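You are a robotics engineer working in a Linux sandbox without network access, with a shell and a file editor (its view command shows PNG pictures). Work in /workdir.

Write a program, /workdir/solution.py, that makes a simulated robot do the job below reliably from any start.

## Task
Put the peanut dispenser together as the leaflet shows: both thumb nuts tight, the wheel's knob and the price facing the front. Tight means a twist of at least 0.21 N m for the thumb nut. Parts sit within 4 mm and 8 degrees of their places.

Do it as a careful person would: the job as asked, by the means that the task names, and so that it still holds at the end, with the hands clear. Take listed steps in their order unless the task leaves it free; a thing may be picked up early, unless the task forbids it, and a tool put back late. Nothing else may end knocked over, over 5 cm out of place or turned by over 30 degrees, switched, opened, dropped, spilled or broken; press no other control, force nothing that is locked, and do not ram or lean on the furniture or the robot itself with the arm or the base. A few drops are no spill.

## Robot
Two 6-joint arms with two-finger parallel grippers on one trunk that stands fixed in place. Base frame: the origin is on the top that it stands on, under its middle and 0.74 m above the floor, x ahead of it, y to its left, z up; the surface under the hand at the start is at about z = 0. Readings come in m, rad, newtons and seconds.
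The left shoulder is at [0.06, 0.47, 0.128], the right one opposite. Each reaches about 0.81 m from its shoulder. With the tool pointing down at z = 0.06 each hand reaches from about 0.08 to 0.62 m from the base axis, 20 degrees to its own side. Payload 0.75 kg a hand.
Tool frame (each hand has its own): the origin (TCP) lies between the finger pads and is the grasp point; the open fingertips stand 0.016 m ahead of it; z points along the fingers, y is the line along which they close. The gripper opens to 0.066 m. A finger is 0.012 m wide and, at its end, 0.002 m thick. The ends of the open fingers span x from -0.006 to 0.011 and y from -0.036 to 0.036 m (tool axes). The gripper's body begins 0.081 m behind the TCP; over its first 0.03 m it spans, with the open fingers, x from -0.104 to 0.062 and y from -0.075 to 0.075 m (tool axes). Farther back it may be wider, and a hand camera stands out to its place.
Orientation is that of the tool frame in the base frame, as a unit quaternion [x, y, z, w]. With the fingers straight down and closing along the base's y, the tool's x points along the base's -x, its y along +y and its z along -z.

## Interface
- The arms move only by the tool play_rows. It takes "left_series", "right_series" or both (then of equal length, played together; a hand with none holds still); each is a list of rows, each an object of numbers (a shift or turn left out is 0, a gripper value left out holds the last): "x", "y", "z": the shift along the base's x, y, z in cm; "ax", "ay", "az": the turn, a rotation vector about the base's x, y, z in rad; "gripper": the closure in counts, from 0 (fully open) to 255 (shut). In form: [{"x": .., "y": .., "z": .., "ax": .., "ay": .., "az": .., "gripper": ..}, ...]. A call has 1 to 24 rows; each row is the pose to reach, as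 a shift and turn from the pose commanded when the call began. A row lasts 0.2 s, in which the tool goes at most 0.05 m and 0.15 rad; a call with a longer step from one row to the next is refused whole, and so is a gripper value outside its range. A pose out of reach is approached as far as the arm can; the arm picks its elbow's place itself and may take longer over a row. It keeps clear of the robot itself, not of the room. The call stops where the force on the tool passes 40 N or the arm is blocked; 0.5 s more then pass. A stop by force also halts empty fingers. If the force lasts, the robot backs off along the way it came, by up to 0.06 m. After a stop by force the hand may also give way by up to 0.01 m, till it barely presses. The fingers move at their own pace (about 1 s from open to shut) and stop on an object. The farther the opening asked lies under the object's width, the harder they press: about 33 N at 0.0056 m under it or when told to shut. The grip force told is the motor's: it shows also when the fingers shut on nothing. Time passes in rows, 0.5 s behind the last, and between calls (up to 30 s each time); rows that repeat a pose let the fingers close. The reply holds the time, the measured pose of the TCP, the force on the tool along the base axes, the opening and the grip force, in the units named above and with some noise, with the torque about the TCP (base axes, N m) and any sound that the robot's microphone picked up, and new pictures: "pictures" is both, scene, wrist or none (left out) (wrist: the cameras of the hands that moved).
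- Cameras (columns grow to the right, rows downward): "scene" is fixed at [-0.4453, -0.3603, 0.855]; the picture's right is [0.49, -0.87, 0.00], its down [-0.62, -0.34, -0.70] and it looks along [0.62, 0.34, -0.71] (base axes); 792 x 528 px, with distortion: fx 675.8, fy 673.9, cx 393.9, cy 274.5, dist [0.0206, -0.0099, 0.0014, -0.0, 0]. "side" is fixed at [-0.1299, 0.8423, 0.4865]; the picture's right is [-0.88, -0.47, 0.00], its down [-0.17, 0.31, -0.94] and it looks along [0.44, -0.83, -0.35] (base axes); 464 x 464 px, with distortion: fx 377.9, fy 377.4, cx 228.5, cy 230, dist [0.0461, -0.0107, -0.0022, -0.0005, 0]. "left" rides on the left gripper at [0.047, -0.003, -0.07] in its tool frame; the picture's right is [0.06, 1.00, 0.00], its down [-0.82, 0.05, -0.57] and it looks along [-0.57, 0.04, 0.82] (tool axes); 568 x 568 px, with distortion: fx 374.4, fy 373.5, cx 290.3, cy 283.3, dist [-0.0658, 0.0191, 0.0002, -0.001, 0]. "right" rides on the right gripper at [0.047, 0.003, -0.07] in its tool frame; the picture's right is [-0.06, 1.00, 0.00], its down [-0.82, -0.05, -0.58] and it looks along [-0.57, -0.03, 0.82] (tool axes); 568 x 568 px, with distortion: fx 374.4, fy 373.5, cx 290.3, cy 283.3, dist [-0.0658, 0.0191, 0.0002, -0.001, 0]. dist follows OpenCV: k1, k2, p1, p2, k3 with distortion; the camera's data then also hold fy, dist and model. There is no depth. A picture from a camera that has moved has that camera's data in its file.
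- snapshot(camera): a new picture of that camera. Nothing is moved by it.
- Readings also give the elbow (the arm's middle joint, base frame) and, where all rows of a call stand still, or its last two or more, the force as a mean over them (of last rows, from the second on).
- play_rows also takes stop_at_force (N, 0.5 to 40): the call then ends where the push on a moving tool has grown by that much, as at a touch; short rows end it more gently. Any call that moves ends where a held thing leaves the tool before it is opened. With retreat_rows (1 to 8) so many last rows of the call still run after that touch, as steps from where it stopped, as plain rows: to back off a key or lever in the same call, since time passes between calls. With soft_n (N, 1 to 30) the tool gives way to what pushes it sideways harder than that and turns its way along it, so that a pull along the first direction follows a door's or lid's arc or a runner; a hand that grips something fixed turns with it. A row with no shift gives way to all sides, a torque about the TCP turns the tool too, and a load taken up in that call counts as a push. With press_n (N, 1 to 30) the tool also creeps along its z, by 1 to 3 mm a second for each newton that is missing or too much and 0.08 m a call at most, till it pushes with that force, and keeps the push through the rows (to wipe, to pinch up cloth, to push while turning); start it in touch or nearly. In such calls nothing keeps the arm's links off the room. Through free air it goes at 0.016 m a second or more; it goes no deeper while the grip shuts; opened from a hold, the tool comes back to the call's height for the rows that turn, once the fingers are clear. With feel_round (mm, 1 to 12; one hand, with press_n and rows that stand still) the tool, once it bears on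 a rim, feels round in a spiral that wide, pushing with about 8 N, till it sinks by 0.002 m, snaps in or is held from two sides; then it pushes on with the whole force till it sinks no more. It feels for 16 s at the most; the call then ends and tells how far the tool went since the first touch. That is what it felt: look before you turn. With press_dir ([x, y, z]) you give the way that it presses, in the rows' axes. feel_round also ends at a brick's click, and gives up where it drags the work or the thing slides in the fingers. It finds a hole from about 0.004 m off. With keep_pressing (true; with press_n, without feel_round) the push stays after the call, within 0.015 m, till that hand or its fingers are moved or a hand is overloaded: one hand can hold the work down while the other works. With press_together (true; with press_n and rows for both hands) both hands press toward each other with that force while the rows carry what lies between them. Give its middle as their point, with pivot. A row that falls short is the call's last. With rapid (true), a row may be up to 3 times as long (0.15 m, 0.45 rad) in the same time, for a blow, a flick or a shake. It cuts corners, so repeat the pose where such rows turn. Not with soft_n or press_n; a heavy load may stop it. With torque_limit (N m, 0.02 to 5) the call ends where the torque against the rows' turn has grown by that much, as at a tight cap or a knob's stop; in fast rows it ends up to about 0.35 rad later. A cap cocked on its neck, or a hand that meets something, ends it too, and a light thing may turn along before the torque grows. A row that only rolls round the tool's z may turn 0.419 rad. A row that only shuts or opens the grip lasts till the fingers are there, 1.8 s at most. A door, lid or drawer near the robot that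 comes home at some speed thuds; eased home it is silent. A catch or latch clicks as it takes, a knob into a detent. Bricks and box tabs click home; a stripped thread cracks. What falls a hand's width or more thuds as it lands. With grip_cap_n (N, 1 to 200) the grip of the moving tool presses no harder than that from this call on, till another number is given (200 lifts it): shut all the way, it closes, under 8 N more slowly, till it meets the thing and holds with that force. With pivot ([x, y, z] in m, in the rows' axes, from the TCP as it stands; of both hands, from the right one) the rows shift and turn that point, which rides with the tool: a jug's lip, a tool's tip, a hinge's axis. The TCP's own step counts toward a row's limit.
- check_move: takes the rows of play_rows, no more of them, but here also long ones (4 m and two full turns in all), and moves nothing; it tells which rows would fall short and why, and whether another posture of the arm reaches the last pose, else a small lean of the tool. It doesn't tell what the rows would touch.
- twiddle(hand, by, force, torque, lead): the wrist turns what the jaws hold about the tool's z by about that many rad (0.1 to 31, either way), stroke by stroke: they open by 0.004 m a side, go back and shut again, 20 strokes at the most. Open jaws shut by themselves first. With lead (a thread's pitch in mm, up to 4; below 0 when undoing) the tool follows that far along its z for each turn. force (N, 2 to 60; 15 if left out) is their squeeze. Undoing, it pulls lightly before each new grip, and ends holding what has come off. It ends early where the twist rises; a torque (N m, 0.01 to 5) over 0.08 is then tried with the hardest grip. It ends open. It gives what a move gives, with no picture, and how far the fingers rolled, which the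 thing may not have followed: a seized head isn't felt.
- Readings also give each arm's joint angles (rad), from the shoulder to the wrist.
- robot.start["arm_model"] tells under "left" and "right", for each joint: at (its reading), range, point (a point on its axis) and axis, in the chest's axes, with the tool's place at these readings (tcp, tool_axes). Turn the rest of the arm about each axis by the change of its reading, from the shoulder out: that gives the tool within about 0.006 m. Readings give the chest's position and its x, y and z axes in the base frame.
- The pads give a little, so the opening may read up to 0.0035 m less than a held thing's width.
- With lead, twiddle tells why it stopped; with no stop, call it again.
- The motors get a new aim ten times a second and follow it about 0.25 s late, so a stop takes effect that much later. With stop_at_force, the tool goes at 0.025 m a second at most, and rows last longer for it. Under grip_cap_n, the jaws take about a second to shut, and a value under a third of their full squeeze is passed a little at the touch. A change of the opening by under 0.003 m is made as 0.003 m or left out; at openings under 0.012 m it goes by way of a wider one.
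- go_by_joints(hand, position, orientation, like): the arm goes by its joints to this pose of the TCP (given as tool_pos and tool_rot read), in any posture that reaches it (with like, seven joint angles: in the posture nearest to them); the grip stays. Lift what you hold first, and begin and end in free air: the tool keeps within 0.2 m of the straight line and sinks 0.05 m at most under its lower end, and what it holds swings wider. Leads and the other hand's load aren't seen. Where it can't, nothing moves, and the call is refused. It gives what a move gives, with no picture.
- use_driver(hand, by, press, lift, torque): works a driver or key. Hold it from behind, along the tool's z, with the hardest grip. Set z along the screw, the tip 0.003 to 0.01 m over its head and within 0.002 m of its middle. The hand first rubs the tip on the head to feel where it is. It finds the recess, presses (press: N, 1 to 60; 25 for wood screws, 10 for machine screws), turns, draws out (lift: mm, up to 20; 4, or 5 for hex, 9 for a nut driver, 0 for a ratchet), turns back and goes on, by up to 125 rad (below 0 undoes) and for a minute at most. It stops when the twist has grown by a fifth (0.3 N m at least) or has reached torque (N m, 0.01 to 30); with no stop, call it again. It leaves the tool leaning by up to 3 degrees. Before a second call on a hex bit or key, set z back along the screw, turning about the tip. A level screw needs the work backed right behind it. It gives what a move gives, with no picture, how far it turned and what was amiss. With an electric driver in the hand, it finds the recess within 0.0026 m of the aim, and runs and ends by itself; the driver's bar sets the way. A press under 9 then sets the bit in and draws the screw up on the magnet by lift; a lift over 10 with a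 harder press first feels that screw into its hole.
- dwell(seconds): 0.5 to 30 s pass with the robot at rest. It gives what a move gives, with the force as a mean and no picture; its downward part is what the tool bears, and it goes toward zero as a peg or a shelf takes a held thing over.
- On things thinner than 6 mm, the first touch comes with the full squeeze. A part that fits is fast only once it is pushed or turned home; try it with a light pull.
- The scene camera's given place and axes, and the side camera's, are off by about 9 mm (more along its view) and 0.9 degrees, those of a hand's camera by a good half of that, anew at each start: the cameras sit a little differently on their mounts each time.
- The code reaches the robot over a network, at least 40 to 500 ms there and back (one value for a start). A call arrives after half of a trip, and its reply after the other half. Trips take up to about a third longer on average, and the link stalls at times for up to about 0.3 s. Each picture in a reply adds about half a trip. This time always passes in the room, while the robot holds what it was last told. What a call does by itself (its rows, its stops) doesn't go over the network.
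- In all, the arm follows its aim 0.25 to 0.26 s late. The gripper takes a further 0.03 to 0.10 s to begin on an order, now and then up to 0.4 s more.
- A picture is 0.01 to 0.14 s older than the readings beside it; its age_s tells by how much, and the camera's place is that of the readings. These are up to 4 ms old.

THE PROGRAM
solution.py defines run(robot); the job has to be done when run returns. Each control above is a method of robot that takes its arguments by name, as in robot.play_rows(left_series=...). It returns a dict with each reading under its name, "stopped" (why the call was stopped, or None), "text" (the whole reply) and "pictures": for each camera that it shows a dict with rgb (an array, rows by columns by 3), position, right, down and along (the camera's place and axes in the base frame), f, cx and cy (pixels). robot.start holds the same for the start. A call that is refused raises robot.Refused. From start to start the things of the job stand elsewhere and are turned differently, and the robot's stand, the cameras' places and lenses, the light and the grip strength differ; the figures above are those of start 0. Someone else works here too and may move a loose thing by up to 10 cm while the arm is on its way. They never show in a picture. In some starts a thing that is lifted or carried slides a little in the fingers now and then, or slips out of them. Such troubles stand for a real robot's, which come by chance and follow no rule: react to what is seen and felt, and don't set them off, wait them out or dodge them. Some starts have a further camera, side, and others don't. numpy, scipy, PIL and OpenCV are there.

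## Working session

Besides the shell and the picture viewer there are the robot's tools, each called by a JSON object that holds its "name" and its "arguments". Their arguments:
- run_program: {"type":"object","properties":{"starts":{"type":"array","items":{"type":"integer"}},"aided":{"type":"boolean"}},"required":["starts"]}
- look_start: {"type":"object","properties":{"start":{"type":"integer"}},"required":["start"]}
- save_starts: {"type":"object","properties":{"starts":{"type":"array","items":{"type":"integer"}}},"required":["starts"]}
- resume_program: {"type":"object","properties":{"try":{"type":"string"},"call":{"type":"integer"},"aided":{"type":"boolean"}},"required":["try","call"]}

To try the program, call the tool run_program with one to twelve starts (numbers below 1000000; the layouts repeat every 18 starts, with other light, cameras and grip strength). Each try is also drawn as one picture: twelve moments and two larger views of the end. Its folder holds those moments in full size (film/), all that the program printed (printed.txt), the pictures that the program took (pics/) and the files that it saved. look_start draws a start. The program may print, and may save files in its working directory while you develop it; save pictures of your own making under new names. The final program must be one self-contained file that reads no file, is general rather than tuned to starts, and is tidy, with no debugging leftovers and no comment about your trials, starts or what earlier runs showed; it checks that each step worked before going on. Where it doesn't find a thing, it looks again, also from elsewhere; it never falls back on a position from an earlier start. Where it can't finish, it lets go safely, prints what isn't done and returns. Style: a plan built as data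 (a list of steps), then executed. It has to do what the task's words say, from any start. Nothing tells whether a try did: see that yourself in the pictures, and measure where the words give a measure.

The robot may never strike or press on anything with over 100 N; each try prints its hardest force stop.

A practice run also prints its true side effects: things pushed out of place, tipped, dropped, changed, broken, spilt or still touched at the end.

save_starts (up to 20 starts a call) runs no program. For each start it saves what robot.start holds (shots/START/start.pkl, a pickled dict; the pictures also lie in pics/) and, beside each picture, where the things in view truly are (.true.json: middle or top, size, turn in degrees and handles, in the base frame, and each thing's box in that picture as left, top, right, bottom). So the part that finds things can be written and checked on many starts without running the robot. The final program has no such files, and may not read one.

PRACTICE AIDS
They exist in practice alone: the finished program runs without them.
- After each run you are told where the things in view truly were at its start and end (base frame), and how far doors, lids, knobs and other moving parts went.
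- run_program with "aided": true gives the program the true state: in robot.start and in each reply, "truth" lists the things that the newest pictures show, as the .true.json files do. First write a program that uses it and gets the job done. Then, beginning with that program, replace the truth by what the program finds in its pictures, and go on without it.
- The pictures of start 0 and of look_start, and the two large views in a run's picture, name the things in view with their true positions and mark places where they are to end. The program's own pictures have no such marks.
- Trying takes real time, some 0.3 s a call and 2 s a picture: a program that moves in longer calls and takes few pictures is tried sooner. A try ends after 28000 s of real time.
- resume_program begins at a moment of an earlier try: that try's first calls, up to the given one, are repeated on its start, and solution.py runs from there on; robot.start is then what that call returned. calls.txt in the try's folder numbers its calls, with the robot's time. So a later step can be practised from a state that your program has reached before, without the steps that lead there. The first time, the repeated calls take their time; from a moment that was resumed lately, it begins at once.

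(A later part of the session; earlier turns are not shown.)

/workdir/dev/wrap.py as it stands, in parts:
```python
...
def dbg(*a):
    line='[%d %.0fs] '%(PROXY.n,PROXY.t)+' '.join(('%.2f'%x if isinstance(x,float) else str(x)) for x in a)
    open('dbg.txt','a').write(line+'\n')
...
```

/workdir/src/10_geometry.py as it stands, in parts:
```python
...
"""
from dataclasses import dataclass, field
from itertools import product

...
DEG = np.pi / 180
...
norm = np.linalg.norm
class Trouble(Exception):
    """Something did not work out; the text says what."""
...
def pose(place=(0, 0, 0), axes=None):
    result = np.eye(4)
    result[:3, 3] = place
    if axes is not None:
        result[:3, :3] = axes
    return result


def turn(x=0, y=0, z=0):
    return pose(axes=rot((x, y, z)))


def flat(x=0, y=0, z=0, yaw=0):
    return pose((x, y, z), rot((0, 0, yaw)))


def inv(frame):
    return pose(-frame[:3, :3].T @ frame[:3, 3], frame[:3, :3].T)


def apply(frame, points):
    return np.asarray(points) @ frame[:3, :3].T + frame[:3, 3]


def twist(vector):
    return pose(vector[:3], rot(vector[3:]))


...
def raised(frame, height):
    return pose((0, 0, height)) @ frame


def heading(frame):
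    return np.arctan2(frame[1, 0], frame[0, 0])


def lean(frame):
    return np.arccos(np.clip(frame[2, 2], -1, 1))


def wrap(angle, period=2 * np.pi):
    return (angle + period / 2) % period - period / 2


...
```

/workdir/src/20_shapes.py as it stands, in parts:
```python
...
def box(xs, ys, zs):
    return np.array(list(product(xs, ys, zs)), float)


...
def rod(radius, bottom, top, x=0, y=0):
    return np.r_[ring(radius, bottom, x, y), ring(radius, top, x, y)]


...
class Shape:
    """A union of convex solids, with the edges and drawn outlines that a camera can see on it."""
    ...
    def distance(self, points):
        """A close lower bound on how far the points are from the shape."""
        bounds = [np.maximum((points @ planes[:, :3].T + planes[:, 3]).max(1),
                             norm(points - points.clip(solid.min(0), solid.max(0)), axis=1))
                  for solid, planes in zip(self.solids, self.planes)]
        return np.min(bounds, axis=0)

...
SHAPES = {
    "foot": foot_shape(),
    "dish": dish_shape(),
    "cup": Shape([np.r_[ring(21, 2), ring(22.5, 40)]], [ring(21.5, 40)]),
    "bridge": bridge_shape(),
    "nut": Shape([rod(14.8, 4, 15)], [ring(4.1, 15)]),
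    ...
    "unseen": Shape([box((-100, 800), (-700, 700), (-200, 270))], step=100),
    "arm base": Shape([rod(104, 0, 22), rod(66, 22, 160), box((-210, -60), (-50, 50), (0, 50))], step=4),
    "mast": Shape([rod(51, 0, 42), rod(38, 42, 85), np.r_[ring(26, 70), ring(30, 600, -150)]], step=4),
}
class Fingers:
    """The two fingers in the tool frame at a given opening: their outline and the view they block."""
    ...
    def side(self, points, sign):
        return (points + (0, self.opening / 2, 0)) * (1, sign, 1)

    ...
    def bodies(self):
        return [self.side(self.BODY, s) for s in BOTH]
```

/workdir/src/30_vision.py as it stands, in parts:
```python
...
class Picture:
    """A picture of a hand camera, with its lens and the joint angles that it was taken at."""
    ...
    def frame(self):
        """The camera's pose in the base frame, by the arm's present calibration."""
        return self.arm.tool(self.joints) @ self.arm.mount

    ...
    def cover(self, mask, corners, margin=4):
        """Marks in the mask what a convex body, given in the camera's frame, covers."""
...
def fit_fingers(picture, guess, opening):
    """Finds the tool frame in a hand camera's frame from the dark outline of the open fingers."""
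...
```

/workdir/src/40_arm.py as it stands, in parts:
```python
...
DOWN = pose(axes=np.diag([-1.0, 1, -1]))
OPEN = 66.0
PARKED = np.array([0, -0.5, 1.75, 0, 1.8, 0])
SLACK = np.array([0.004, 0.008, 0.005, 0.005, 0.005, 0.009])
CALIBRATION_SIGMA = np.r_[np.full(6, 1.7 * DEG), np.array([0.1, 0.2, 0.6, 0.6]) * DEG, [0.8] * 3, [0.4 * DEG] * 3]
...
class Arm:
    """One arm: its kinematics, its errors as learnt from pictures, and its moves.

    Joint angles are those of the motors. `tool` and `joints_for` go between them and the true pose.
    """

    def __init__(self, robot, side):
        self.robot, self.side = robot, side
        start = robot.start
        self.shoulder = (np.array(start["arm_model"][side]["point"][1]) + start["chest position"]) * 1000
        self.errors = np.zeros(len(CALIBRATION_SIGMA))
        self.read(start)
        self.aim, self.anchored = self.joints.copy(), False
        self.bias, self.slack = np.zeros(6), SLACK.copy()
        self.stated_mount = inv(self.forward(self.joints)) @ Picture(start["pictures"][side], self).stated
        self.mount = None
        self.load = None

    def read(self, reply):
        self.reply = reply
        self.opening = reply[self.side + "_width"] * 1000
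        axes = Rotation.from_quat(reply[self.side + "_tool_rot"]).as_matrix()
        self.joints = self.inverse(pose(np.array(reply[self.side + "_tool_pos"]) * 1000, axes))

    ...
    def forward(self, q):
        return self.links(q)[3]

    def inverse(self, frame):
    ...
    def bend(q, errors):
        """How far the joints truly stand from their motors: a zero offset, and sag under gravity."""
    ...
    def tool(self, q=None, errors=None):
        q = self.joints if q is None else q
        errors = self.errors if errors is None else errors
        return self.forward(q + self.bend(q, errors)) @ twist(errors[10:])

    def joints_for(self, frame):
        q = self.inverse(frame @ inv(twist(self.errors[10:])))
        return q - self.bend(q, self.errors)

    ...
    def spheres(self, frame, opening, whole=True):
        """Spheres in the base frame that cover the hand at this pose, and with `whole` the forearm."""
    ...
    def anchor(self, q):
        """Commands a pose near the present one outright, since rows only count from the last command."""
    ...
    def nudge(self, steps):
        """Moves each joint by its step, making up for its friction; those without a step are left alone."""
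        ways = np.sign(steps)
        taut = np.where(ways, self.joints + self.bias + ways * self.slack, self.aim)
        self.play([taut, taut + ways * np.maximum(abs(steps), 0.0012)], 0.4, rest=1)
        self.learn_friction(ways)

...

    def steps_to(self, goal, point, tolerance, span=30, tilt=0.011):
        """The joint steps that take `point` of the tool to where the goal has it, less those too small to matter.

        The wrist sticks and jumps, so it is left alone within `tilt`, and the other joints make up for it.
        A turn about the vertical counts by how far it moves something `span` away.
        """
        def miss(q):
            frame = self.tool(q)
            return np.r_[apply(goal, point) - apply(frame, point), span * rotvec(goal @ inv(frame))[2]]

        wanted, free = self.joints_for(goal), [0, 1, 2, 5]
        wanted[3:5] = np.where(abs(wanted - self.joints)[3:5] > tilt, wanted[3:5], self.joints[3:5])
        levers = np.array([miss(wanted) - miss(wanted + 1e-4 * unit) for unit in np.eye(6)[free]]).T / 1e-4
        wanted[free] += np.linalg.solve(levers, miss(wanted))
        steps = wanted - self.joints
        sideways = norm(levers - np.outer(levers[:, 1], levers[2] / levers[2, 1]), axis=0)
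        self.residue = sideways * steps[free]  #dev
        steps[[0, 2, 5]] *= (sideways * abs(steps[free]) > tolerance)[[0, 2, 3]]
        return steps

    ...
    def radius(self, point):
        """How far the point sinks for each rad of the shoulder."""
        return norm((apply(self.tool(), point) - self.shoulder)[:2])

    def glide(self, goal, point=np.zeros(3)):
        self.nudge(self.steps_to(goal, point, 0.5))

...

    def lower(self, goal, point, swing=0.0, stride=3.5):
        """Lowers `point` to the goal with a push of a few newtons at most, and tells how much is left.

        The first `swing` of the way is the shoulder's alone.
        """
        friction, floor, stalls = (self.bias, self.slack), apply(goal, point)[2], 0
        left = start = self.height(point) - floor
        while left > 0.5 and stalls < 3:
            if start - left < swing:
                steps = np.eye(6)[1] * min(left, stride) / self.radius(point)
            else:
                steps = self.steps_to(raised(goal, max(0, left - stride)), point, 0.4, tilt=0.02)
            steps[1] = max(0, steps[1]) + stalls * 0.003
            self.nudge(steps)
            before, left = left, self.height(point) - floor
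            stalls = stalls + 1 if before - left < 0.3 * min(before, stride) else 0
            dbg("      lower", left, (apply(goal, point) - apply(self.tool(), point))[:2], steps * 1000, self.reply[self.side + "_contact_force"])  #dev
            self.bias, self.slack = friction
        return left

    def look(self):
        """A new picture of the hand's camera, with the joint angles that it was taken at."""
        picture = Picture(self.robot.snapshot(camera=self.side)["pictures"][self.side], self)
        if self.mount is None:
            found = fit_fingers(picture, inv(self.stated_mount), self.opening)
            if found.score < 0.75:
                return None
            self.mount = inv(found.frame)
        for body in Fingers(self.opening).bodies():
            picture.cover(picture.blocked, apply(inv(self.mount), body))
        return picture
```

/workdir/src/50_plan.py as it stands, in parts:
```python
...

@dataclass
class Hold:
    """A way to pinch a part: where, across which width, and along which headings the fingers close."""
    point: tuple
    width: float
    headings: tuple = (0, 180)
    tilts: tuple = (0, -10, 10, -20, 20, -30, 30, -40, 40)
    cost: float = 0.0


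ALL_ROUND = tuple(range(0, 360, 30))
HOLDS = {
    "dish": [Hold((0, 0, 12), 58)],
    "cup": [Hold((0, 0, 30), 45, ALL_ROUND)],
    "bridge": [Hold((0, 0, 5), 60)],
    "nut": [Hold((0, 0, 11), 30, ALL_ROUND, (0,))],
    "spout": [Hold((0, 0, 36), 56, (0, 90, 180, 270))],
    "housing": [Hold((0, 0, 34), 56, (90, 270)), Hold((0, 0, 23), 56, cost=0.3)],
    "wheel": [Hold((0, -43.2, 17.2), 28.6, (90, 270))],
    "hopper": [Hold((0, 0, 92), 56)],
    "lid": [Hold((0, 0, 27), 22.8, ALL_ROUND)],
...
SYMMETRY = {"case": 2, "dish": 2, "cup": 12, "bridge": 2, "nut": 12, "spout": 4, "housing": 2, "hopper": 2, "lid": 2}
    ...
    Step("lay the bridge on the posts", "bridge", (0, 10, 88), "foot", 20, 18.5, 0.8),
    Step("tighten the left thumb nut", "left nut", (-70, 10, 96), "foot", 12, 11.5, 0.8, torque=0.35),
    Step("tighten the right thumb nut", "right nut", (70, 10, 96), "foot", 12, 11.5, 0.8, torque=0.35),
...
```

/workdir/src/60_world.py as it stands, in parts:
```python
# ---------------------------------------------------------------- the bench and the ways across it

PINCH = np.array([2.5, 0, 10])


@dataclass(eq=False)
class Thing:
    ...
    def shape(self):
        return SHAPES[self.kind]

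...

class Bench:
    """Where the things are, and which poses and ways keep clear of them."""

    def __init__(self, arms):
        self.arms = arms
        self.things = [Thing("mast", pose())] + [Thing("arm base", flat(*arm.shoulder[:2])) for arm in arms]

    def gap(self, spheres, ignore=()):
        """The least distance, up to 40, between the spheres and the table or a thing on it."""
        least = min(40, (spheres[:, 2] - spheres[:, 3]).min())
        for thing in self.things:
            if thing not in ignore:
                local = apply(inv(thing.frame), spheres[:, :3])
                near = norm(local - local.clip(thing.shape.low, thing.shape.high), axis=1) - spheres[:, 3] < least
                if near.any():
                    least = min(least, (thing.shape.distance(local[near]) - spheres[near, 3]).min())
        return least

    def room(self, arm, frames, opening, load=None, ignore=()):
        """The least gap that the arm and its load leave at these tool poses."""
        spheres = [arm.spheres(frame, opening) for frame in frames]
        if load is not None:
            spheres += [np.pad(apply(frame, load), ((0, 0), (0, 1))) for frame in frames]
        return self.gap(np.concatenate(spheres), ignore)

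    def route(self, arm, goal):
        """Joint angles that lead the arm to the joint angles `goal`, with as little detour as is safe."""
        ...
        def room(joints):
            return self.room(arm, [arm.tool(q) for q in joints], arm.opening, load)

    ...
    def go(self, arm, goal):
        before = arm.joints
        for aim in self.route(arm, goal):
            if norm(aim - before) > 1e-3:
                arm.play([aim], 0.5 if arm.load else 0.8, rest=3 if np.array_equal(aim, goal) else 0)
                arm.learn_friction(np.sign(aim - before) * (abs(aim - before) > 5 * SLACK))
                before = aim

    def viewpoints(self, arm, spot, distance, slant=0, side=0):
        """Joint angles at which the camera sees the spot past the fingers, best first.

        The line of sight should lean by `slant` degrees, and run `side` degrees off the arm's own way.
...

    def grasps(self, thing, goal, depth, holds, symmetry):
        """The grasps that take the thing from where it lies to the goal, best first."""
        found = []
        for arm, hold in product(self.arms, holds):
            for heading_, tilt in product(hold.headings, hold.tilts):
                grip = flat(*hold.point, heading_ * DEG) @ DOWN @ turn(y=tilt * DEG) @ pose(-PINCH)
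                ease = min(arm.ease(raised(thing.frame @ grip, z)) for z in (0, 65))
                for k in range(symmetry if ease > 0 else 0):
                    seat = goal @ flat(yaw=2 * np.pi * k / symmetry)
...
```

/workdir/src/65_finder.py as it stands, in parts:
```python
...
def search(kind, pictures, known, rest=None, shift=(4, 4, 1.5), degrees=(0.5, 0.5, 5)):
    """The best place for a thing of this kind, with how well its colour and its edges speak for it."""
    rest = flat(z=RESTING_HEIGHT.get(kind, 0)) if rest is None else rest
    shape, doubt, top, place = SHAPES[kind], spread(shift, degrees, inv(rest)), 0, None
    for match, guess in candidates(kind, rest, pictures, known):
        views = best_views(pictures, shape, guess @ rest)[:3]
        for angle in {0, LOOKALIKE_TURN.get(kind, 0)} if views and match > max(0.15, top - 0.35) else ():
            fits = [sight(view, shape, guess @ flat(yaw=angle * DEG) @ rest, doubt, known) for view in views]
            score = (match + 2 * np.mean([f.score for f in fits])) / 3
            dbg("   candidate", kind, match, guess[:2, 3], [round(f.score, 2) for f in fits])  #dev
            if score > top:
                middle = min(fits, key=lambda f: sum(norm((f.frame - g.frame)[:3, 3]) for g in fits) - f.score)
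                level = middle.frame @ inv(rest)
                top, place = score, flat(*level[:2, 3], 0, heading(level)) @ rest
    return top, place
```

```bash
cd /workdir && sed -e 's/^\[[0-9]* [0-9]*s\] //; s/daim \[[^]]*\]//; s/dq \[[^]]*\]//' runs/011_start3/dbg.txt | tr -s ' ' | tail -n +11 | cut -c1-80
```

```text
sh aim-q [ -0.1 -6.2 -8.1 -2.2 1.8 1.8] dpos [ 0.1 0.2 -2.7]
sh aim-q [ -0.1 -7.2 -8.1 -2.2 1.8 1.8] dpos [ 0.3 0.6 -2.4]
sh aim-q [ -0.1 -5.2 -8.1 -2.2 1.8 1.8] dpos [ 0.0 0.0 -0.1]
sh aim-q [ -0.1 -4.2 -8.1 -2.2 1.8 1.8] dpos [ 0.1 0.2 -2.5]
sh aim-q [ -0.1 -2.2 -10.1 -2.2 3.8 1.8] dpos [ 0.1 0.0 -1.1]
waist aim-q [ 1.4 -4.2 -10.1 -2.2 3.8 1.8] dpos [ 0.1 0.0 -0.7]
waist aim-q [ 2.9 -4.2 -10.1 -2.2 3.8 1.8] dpos [ -0.1 0.0 -0.2]
waist aim-q [ 1.4 -4.2 -10.1 -2.2 1.8 -1.2] dpos [ -1.1 0.4 -0.2]
waist aim-q [ 2.9 -5.2 -10.1 -2.2 1.8 -1.2] dpos [ -0.1 0.0 -0.1]
waist aim-q [ 2.4 -7.2 -10.1 -2.2 0.8 -0.2] dpos [ -1.1 0.1 -1.3]
waist aim-q [ 3.9 -7.2 -10.1 -2.2 -1.2 -0.2] dpos [ 0.0 0.0 0.0]
waist aim-q [ 2.4 -7.2 -10.1 -2.2 -1.2 -0.2] dpos [ -1.5 1.2 0.2]
waist aim-q [ 3.9 -9.2 -8.1 -2.2 -1.2 -0.2] dpos [ 0.0 0.0 0.0]
waist aim-q [ 3.4 -9.2 -8.1 -2.2 -1.2 3.8] dpos [ -0.4 0.2 -0.1]
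waist aim-q [ 4.9 -9.2 -8.1 -2.2 -1.2 3.8] dpos [ 0.0 0.0 -0.1]
waist aim-q [ 3.4 -9.2 -8.1 -2.2 -1.2 3.8] dpos [ -0.1 0.0 0.0]
waist aim-q [ 1.9 -9.2 -10.1 -3.2 -1.2 5.8] dpos [ 0.0 0.1 -0.1]
waist aim-q [ 0.4 -9.2 -8.1 -3.2 -1.2 5.8] dpos [ -0.2 0.0 0.0]
waist aim-q [ -1.1 -9.2 -8.1 -3.2 -1.2 5.8] dpos [ 0.1 0.0 0.0]
waist aim-q [ -0.6 -9.2 -8.1 -3.2 -1.2 5.8] dpos [ 0.5 -0.1 -0.2]
waist aim-q [ -1.1 -9.2 -8.1 -3.2 -1.2 5.8] dpos [ 0.9 -0.3 0.1]
waist aim-q [ -2.6 -9.2 -8.1 -3.2 -1.2 5.8] dpos [ 0.0 0.0 0.0]
waist aim-q [ 1.9 -9.2 -8.1 -5.2 -1.2 5.8] dpos [ 1.7 -0.8 -0.1]
waist aim-q [ 0.4 -9.2 -6.1 -5.2 -1.2 5.8] dpos [ 0.3 -0.2 0.0]
waist aim-q [ -0.1 -9.2 -8.1 -2.2 0.8 -0.2] dpos [ 0.9 -0.4 0.1]
elbow aim-q [ -0.1 -11.2 -6.1 -2.2 0.8 -0.2] dpos [ 0.1 0.0 -0.1]
elbow aim-q [ -0.1 -11.2 -4.1 -2.2 0.8 -0.2] dpos [ -0.1 -0.1 -0.2]
elbow aim-q [ -0.1 -11.2 -7.1 -2.2 1.8 -1.2] dpos [ -0.2 -0.5 -1.4]
elbow aim-q [ -0.1 -11.2 -9.1 -2.2 3.8 -1.2] dpos [ -0.3 -0.7 -1.4]
elbow aim-q [ -0.1 -11.2 -7.1 -5.2 3.8 -1.2] dpos [ -0.9 0.5 -0.2]
elbow aim-q [ -0.1 -11.2 -10.1 -2.2 7.8 -1.2] dpos [ 0.4 -1.1 -1.8]
elbow aim-q [ -0.1 -11.2 -10.1 -2.2 7.8 -1.2] dpos [ 0.0 0.0 -0.1]
elbow aim-q [ -0.1 -11.2 -6.1 -2.2 -1.2 -1.2] dpos [ -1.0 -1.6 0.0]
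elbow aim-q [ -0.1 -11.2 -4.1 -2.2 -1.2 -1.2] dpos [ 0.0 0.0 0.0]
elbow aim-q [ -0.1 -11.2 -4.1 -2.2 -1.2 -1.2] dpos [ 0.0 0.0 -0.2]
elbow aim-q [ -0.1 -11.2 -6.1 -2.2 -1.2 -1.2] dpos [ 0.0 -0.1 -0.1]
elbow aim-q [ -0.1 -11.2 -8.1 -2.2 -1.2 -1.2] dpos [ 0.0 0.0 0.0]
elbow aim-q [ -0.1 -11.2 -6.1 -2.2 -3.2 -1.2] dpos [ 0.1 0.2 0.8]
elbow aim-q [ -0.1 -11.2 -7.1 -2.2 0.8 -1.2] dpos [ 1.0 1.4 0.7]
elbow aim-q [ -0.1 -11.2 -9.1 -2.2 0.8 -1.2] dpos [ 0.0 0.0 0.0]
elbow aim-q [ -0.1 -11.2 -11.1 -2.2 0.8 -1.2] dpos [ 0.0 0.0 0.0]
elbow aim-q [ -0.1 -11.2 -13.1 -2.2 0.8 -1.2] dpos [ 0.1 0.1 0.0]
elbow aim-q [ -0.1 -12.2 -13.1 -2.2 0.8 -1.2] dpos [ 0.1 0.1 0.2]
elbow aim-q [ -0.1 -12.2 -15.1 -2.2 0.8 -1.2] dpos [ 0.1 0.2 0.2]
elbow aim-q [ -0.1 -12.2 -15.1 -2.2 0.8 -1.2] dpos [ 0.0 0.1 0.1]
elbow aim-q [ -0.1 -12.2 -14.1 -2.2 0.8 -1.2] dpos [ 0.2 0.8 1.6]
elbow aim-q [ -0.1 -12.2 -14.1 -2.2 1.8 -1.2] dpos [ 0.2 0.4 0.1]
roll aim-q [ -0.1 -12.2 -14.1 -0.2 1.8 -1.2] dpos [ 0.1 0.0 0.1]
roll aim-q [ -0.1 -12.2 -14.1 1.8 1.8 -1.2] dpos [ 0.0 0.1 0.1]
roll aim-q [ -0.1 -12.2 -14.1 3.8 1.8 -1.2] dpos [ 0.1 0.5 -0.1]
roll aim-q [ -0.1 -12.2 -14.1 -2.2 1.8 -0.2] dpos [ -1.7 0.7 -0.1]
roll aim-q [ -0.1 -12.2 -12.1 -0.2 1.8 -0.2] dpos [ 0.1 0.1 0.2]
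roll aim-q [ -0.1 -12.2 -12.1 1.8 1.8 -0.2] dpos [ 0.0 0.1 0.1]
roll aim-q [ -0.1 -12.2 -12.1 3.8 1.8 -0.2] dpos [ 0.0 0.0 0.0]
roll aim-q [ -0.1 -12.2 -12.1 3.8 1.8 -0.2] dpos [ 0.0 0.1 0.0]
roll aim-q [ -0.1 -12.2 -12.1 -3.2 1.8 -0.2] dpos [ -1.4 0.7 -0.3]
pitch aim-q [ -0.1 -12.2 -12.1 -3.2 3.8 -0.2] dpos [ 0.0 0.0 -0.1]
pitch aim-q [ -0.1 -12.2 -12.1 -3.2 5.8 -0.2] dpos [ 0.0 0.1 0.0]
pitch aim-q [ -0.1 -12.2 -12.1 -1.2 4.8 -0.2] dpos [ -0.2 -1.2 -0.1]
pitch aim-q [ -0.1 -12.2 -12.1 -1.2 6.8 -0.2] dpos [ 0.0 0.1 0.0]
pitch aim-q [ -0.1 -12.2 -12.1 -1.2 8.8 -0.2] dpos [ 0.0 -0.1 0.0]
pitch aim-q [ -0.1 -12.2 -12.1 -1.2 10.8 -0.2] dpos [ -0.1 -0.1 -0.1]
pitch aim-q [ -0.1 -12.2 -14.1 -1.2 0.8 -0.2] dpos [ -1.2 -2.1 -0.2]
pitch aim-q [ -0.1 -12.2 -14.1 -1.2 5.8 -0.2] dpos [ 0.4 0.6 -0.1]
pitch aim-q [ -0.1 -12.2 -14.1 -3.2 7.8 -0.2] dpos [ -0.1 0.0 0.0]
```

```bash
cd /workdir
python - <<'E'
import re
p='/workdir/src/20_shapes.py'; s=open(p).read()
s=s.replace('"arm base": Shape([rod(104, 0, 22), rod(66, 22, 160), box','"arm base": Shape([rod(104, 0, 22), rod(66, 22, 160), box')
s=s.replace('''    "mast": Shape(''','''    "arm's berth": Shape([rod(132, 0, 45), rod(92, 45, 200)], step=20),
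    "mast": Shape(''')
open(p,'w').write(s)

p='/workdir/src/40_arm.py'; s=open(p).read()
s=s.replace('''        self.errors = np.zeros(len(CALIBRATION_SIGMA))
''','''        self.errors, self.trim = np.zeros(len(CALIBRATION_SIGMA)), pose()
''')
s=s.replace('''    Joint angles are those of the motors. `tool` and `joints_for` go between them and the true pose.
''','''    Joint angles are those of the motors. `tool` and `joints_for` go between them and the true pose,
    by the `errors` of the joints and by a `trim` that holds only where the hand is at work.
''')
s=s.replace("return self.forward(q + self.bend(q, errors)) @ twist(errors[10:])","return self.trim @ self.forward(q + self.bend(q, errors)) @ twist(errors[10:])")
s=s.replace("q = self.inverse(frame @ inv(twist(self.errors[10:])))","q = self.inverse(inv(self.trim) @ frame @ inv(twist(self.errors[10:])))")
s=s.replace("span=30, tilt=0.011):","span=30, tilt=0.016):")
a=s.index('    def lower(self'); b=s.index('    def look(self')
s=s[:a]+'''    def lower(self, goal, point, swing=False, stride=3.5, leeway=np.inf):
        """Lowers `point` to the goal with a push of a few newtons at most, and tells how much is left.

        With `swing` the shoulder alone does it, and gives up if the point strays by more than `leeway`.
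        """
        friction, target, stalls, extra = (self.bias, self.slack), apply(goal, point), 0, 0
        left = self.height(point) - target[2]
        while left > 0.5 and stalls < 5 and extra < 3:
            if swing:
                steps = np.eye(6)[1] * min(left, stride) / self.radius(point)
            else:
                steps = self.steps_to(raised(goal, max(0, left - stride)), point, 0.4, tilt=0.025)
            steps[1] = max(0, steps[1]) + extra * 0.003
            self.nudge(steps)
            self.bias, self.slack = friction
            before, left = left, self.height(point) - target[2]
            extra = extra + 1 if before - left < 0.3 * min(before, stride) else 0
            stalls += extra > 0
            dbg("      lower", left, (target - apply(self.tool(), point))[:2], steps * 1000, self.reply[self.side + "_contact_force"])  #dev
            if norm((apply(self.tool(), point) - target)[:2]) > leeway:
                break
        return left

    def rise(self, *heights):
        """Goes straight up, by these heights in turn, as far as the arm can."""
        here = self.tool()
        for height in heights:
            if self.ease(raised(here, height)) > -0.03:
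                self.glide(raised(here, height), PINCH)

'''+s[b:]
a=s.index('    def look(self')
s=s[:a]+'''    def look(self):
        """A new picture of the hand's camera. The first ones also tell where the camera sits on the hand."""
        for _ in range(4):
            picture = Picture(self.robot.snapshot(camera=self.side)["pictures"][self.side], self)
            if self.mount is None:
                found = fit_fingers(picture, inv(self.stated_mount), self.opening)
                self.mount = inv(found.frame) if found.score > 0.75 else None
            if self.mount is not None:
                for body in Fingers(self.opening).bodies():
                    picture.cover(picture.blocked, apply(inv(self.mount), body))
                return picture
        raise Trouble(f"the {self.side} camera does not show the fingers clearly")


'''
s=s.replace("OPEN = 66.0\n","OPEN = 66.0\nPINCH = np.array([2.5, 0, 10])\n")
open(p,'w').write(s)

p='/workdir/src/50_plan.py'; s=open(p).read()
s=s.replace('@dataclass\nclass Hold:','@dataclass(frozen=True)\nclass Hold:')
s=s.replace('ALL_ROUND, (0,))]','ALL_ROUND, (0, -10, 10, -20, 20))]')
s=s.replace('"foot", 12, 11.5, 0.8, torque=0.35','"foot", 12.5, 12, 0.8, torque=0.21')
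open(p,'w').write(s)

p='/workdir/src/60_world.py'; s=open(p).read()
s=s.replace("PINCH = np.array([2.5, 0, 10])\n\n\n","")
a=s.index('@dataclass\nclass Grasp'); b=s.index('class Bench')
s=s[:a]+'''@dataclass
class Grasp:
    """How an arm holds a part at some place. `grip` is the tool's pose in the part's frame."""
    arm: Arm
    hold: Hold
    grip: np.ndarray
    cost: float


def spread_for(width, clearance):
    return min(OPEN, width + 2 * clearance)


def best_pair(picks, places):
    """The cost of the best way from one place to another, and its grasps at both ends."""
    pairs = [(picks[sort].cost + places[sort].cost, picks[sort], places[sort]) for sort in picks if sort in places]
    return min(pairs, key=lambda pair: pair[0], default=(np.inf, None, None))


'''+s[b:]
s=s.replace('''        self.things = [Thing("mast", pose())] + [Thing("arm base", flat(*arm.shoulder[:2])) for arm in arms]
''','''        self.things = [Thing("mast", pose())]
        self.things += [Thing(kind, flat(*arm.shoulder[:2])) for arm in arms for kind in ("arm base", "arm's berth")]
''')
s=s.replace('''        before = arm.joints
        for aim in self.route(arm, goal):''','''        before, arm.trim = arm.joints, pose()
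        for aim in self.route(arm, goal):''')
s=s.replace('''                before = aim

''','''                before = aim
                if not arm.anchored:
                    arm.anchor(aim)

''')
a=s.index('    def grasps(self')
s=s[:a]+'''    def clearance(self, arm, thing, grip, opening):
        """The least gap that the hand leaves when it comes down to hold the thing in this way."""
        frames = [raised(thing.frame @ grip, z) for z in (0, 20, 40, 65)]
        body = arm.spheres(frames[0], opening)[24:]
        itself = (thing.shape.distance(apply(inv(thing.frame), body[:, :3])) - body[:, 3]).min()
        return min(self.room(arm, frames, opening, ignore=[thing]), self.gap(body, [thing]) - 4, itself - 4)

    def grasps(self, thing, lift=65, spare=13, care=1.0, sorts=None):
        """The best grasp of each sort on the thing where it is; those of one sort differ only by its symmetry.

        The fingers open by `spare` to each side. A stretched arm is unsteady, which counts by `care`.
        """
        found = {}
        for arm, hold in product(self.arms, HOLDS[thing.kind]):
            for bearing, tilt in product(hold.headings, hold.tilts):
                sort = arm, hold, tilt, bearing % (360 // SYMMETRY.get(thing.kind, 1))
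                if sorts is not None and sort not in sorts:
                    continue
                grip = flat(*hold.point, bearing * DEG) @ DOWN @ turn(y=tilt * DEG) @ pose(-PINCH)
                ease = min(arm.ease(raised(thing.frame @ grip, z)) for z in (0, lift))
                if ease <= 0:
                    continue
                stretch = max(0, STEADY_ELBOW - arm.joints_for(raised(thing.frame @ grip, lift / 3))[2])
                cost = hold.cost + abs(tilt) / 80 + 4 * max(0, 0.15 - ease) + care * stretch * (1 + 2 * stretch)
                if sort not in found or cost < found[sort].cost:
                    gap = self.clearance(arm, thing, grip, spread_for(hold.width, spare))
                    cost += max(0, 7 - gap) / 7
                    if gap > 0.5 and (sort not in found or cost < found[sort].cost):
                        found[sort] = Grasp(arm, hold, grip, cost)
        return found

    def free_places(self, kind, near, ignore=()):
        """Poses in which a thing of this kind could stand clear of all others, those next to `near` first."""
        size = norm(SHAPES[kind].cloud[:, :2], axis=1).max()
        spots = sorted(box(range(80, 441, 30), range(-330, 331, 30), [0]), key=lambda spot: norm((spot - near)[:2]))
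        yaws = np.arange(0, 360 / SYMMETRY.get(kind, 1), 45) * DEG
        for spot in spots:
            if self.gap(np.array([[*spot[:2], z, size] for z in (0, 50, 100)]), ignore, table=False) > 20:
                yield from (flat(*spot, yaw) for yaw in yaws)


'''
s=s.replace('''    def gap(self, spheres, ignore=()):''','''    def gap(self, spheres, ignore=(), table=True):''')
s=s.replace("least = min(40, (spheres[:, 2] - spheres[:, 3]).min())","least = min(40, (spheres[:, 2] - spheres[:, 3]).min()) if table else 40")
s=s.replace("# ---------------------------------------------------------------- the bench and the ways across it\n\n","# ---------------------------------------------------------------- the bench and the ways across it\n\nSTEADY_ELBOW = 1.45\n\n\n")
open(p,'w').write(s)
p='/workdir/src/10_geometry.py'; s=open(p).read()
s=s.replace("from itertools import product","from itertools import islice, product").replace("from dataclasses import dataclass, field","from dataclasses import dataclass")
s=s.replace('''def wrap(angle''','''def level(frame):
    """The pose without its height and its lean."""
    return flat(*frame[:2, 3], 0, heading(frame))


def wrap(angle''')
open(p,'w').write(s)
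p='/workdir/src/65_finder.py'; s=open(p).read()
s=s.replace('''                level = middle.frame @ inv(rest)
                top, place = score, flat(*level[:2, 3], 0, heading(level)) @ rest''','''                top, place = score, level(middle.frame @ inv(rest)) @ rest''')
open(p,'w').write(s)
E
grep -n "def survey" -A3 src/80_job.py | head -5
```

```text
66:    def survey(self):
67-        """Calibrates the arms on the foot and finds everything on the table."""
68-        unseen = Thing("unseen", pose())
69-        self.bench.things.append(unseen)
```

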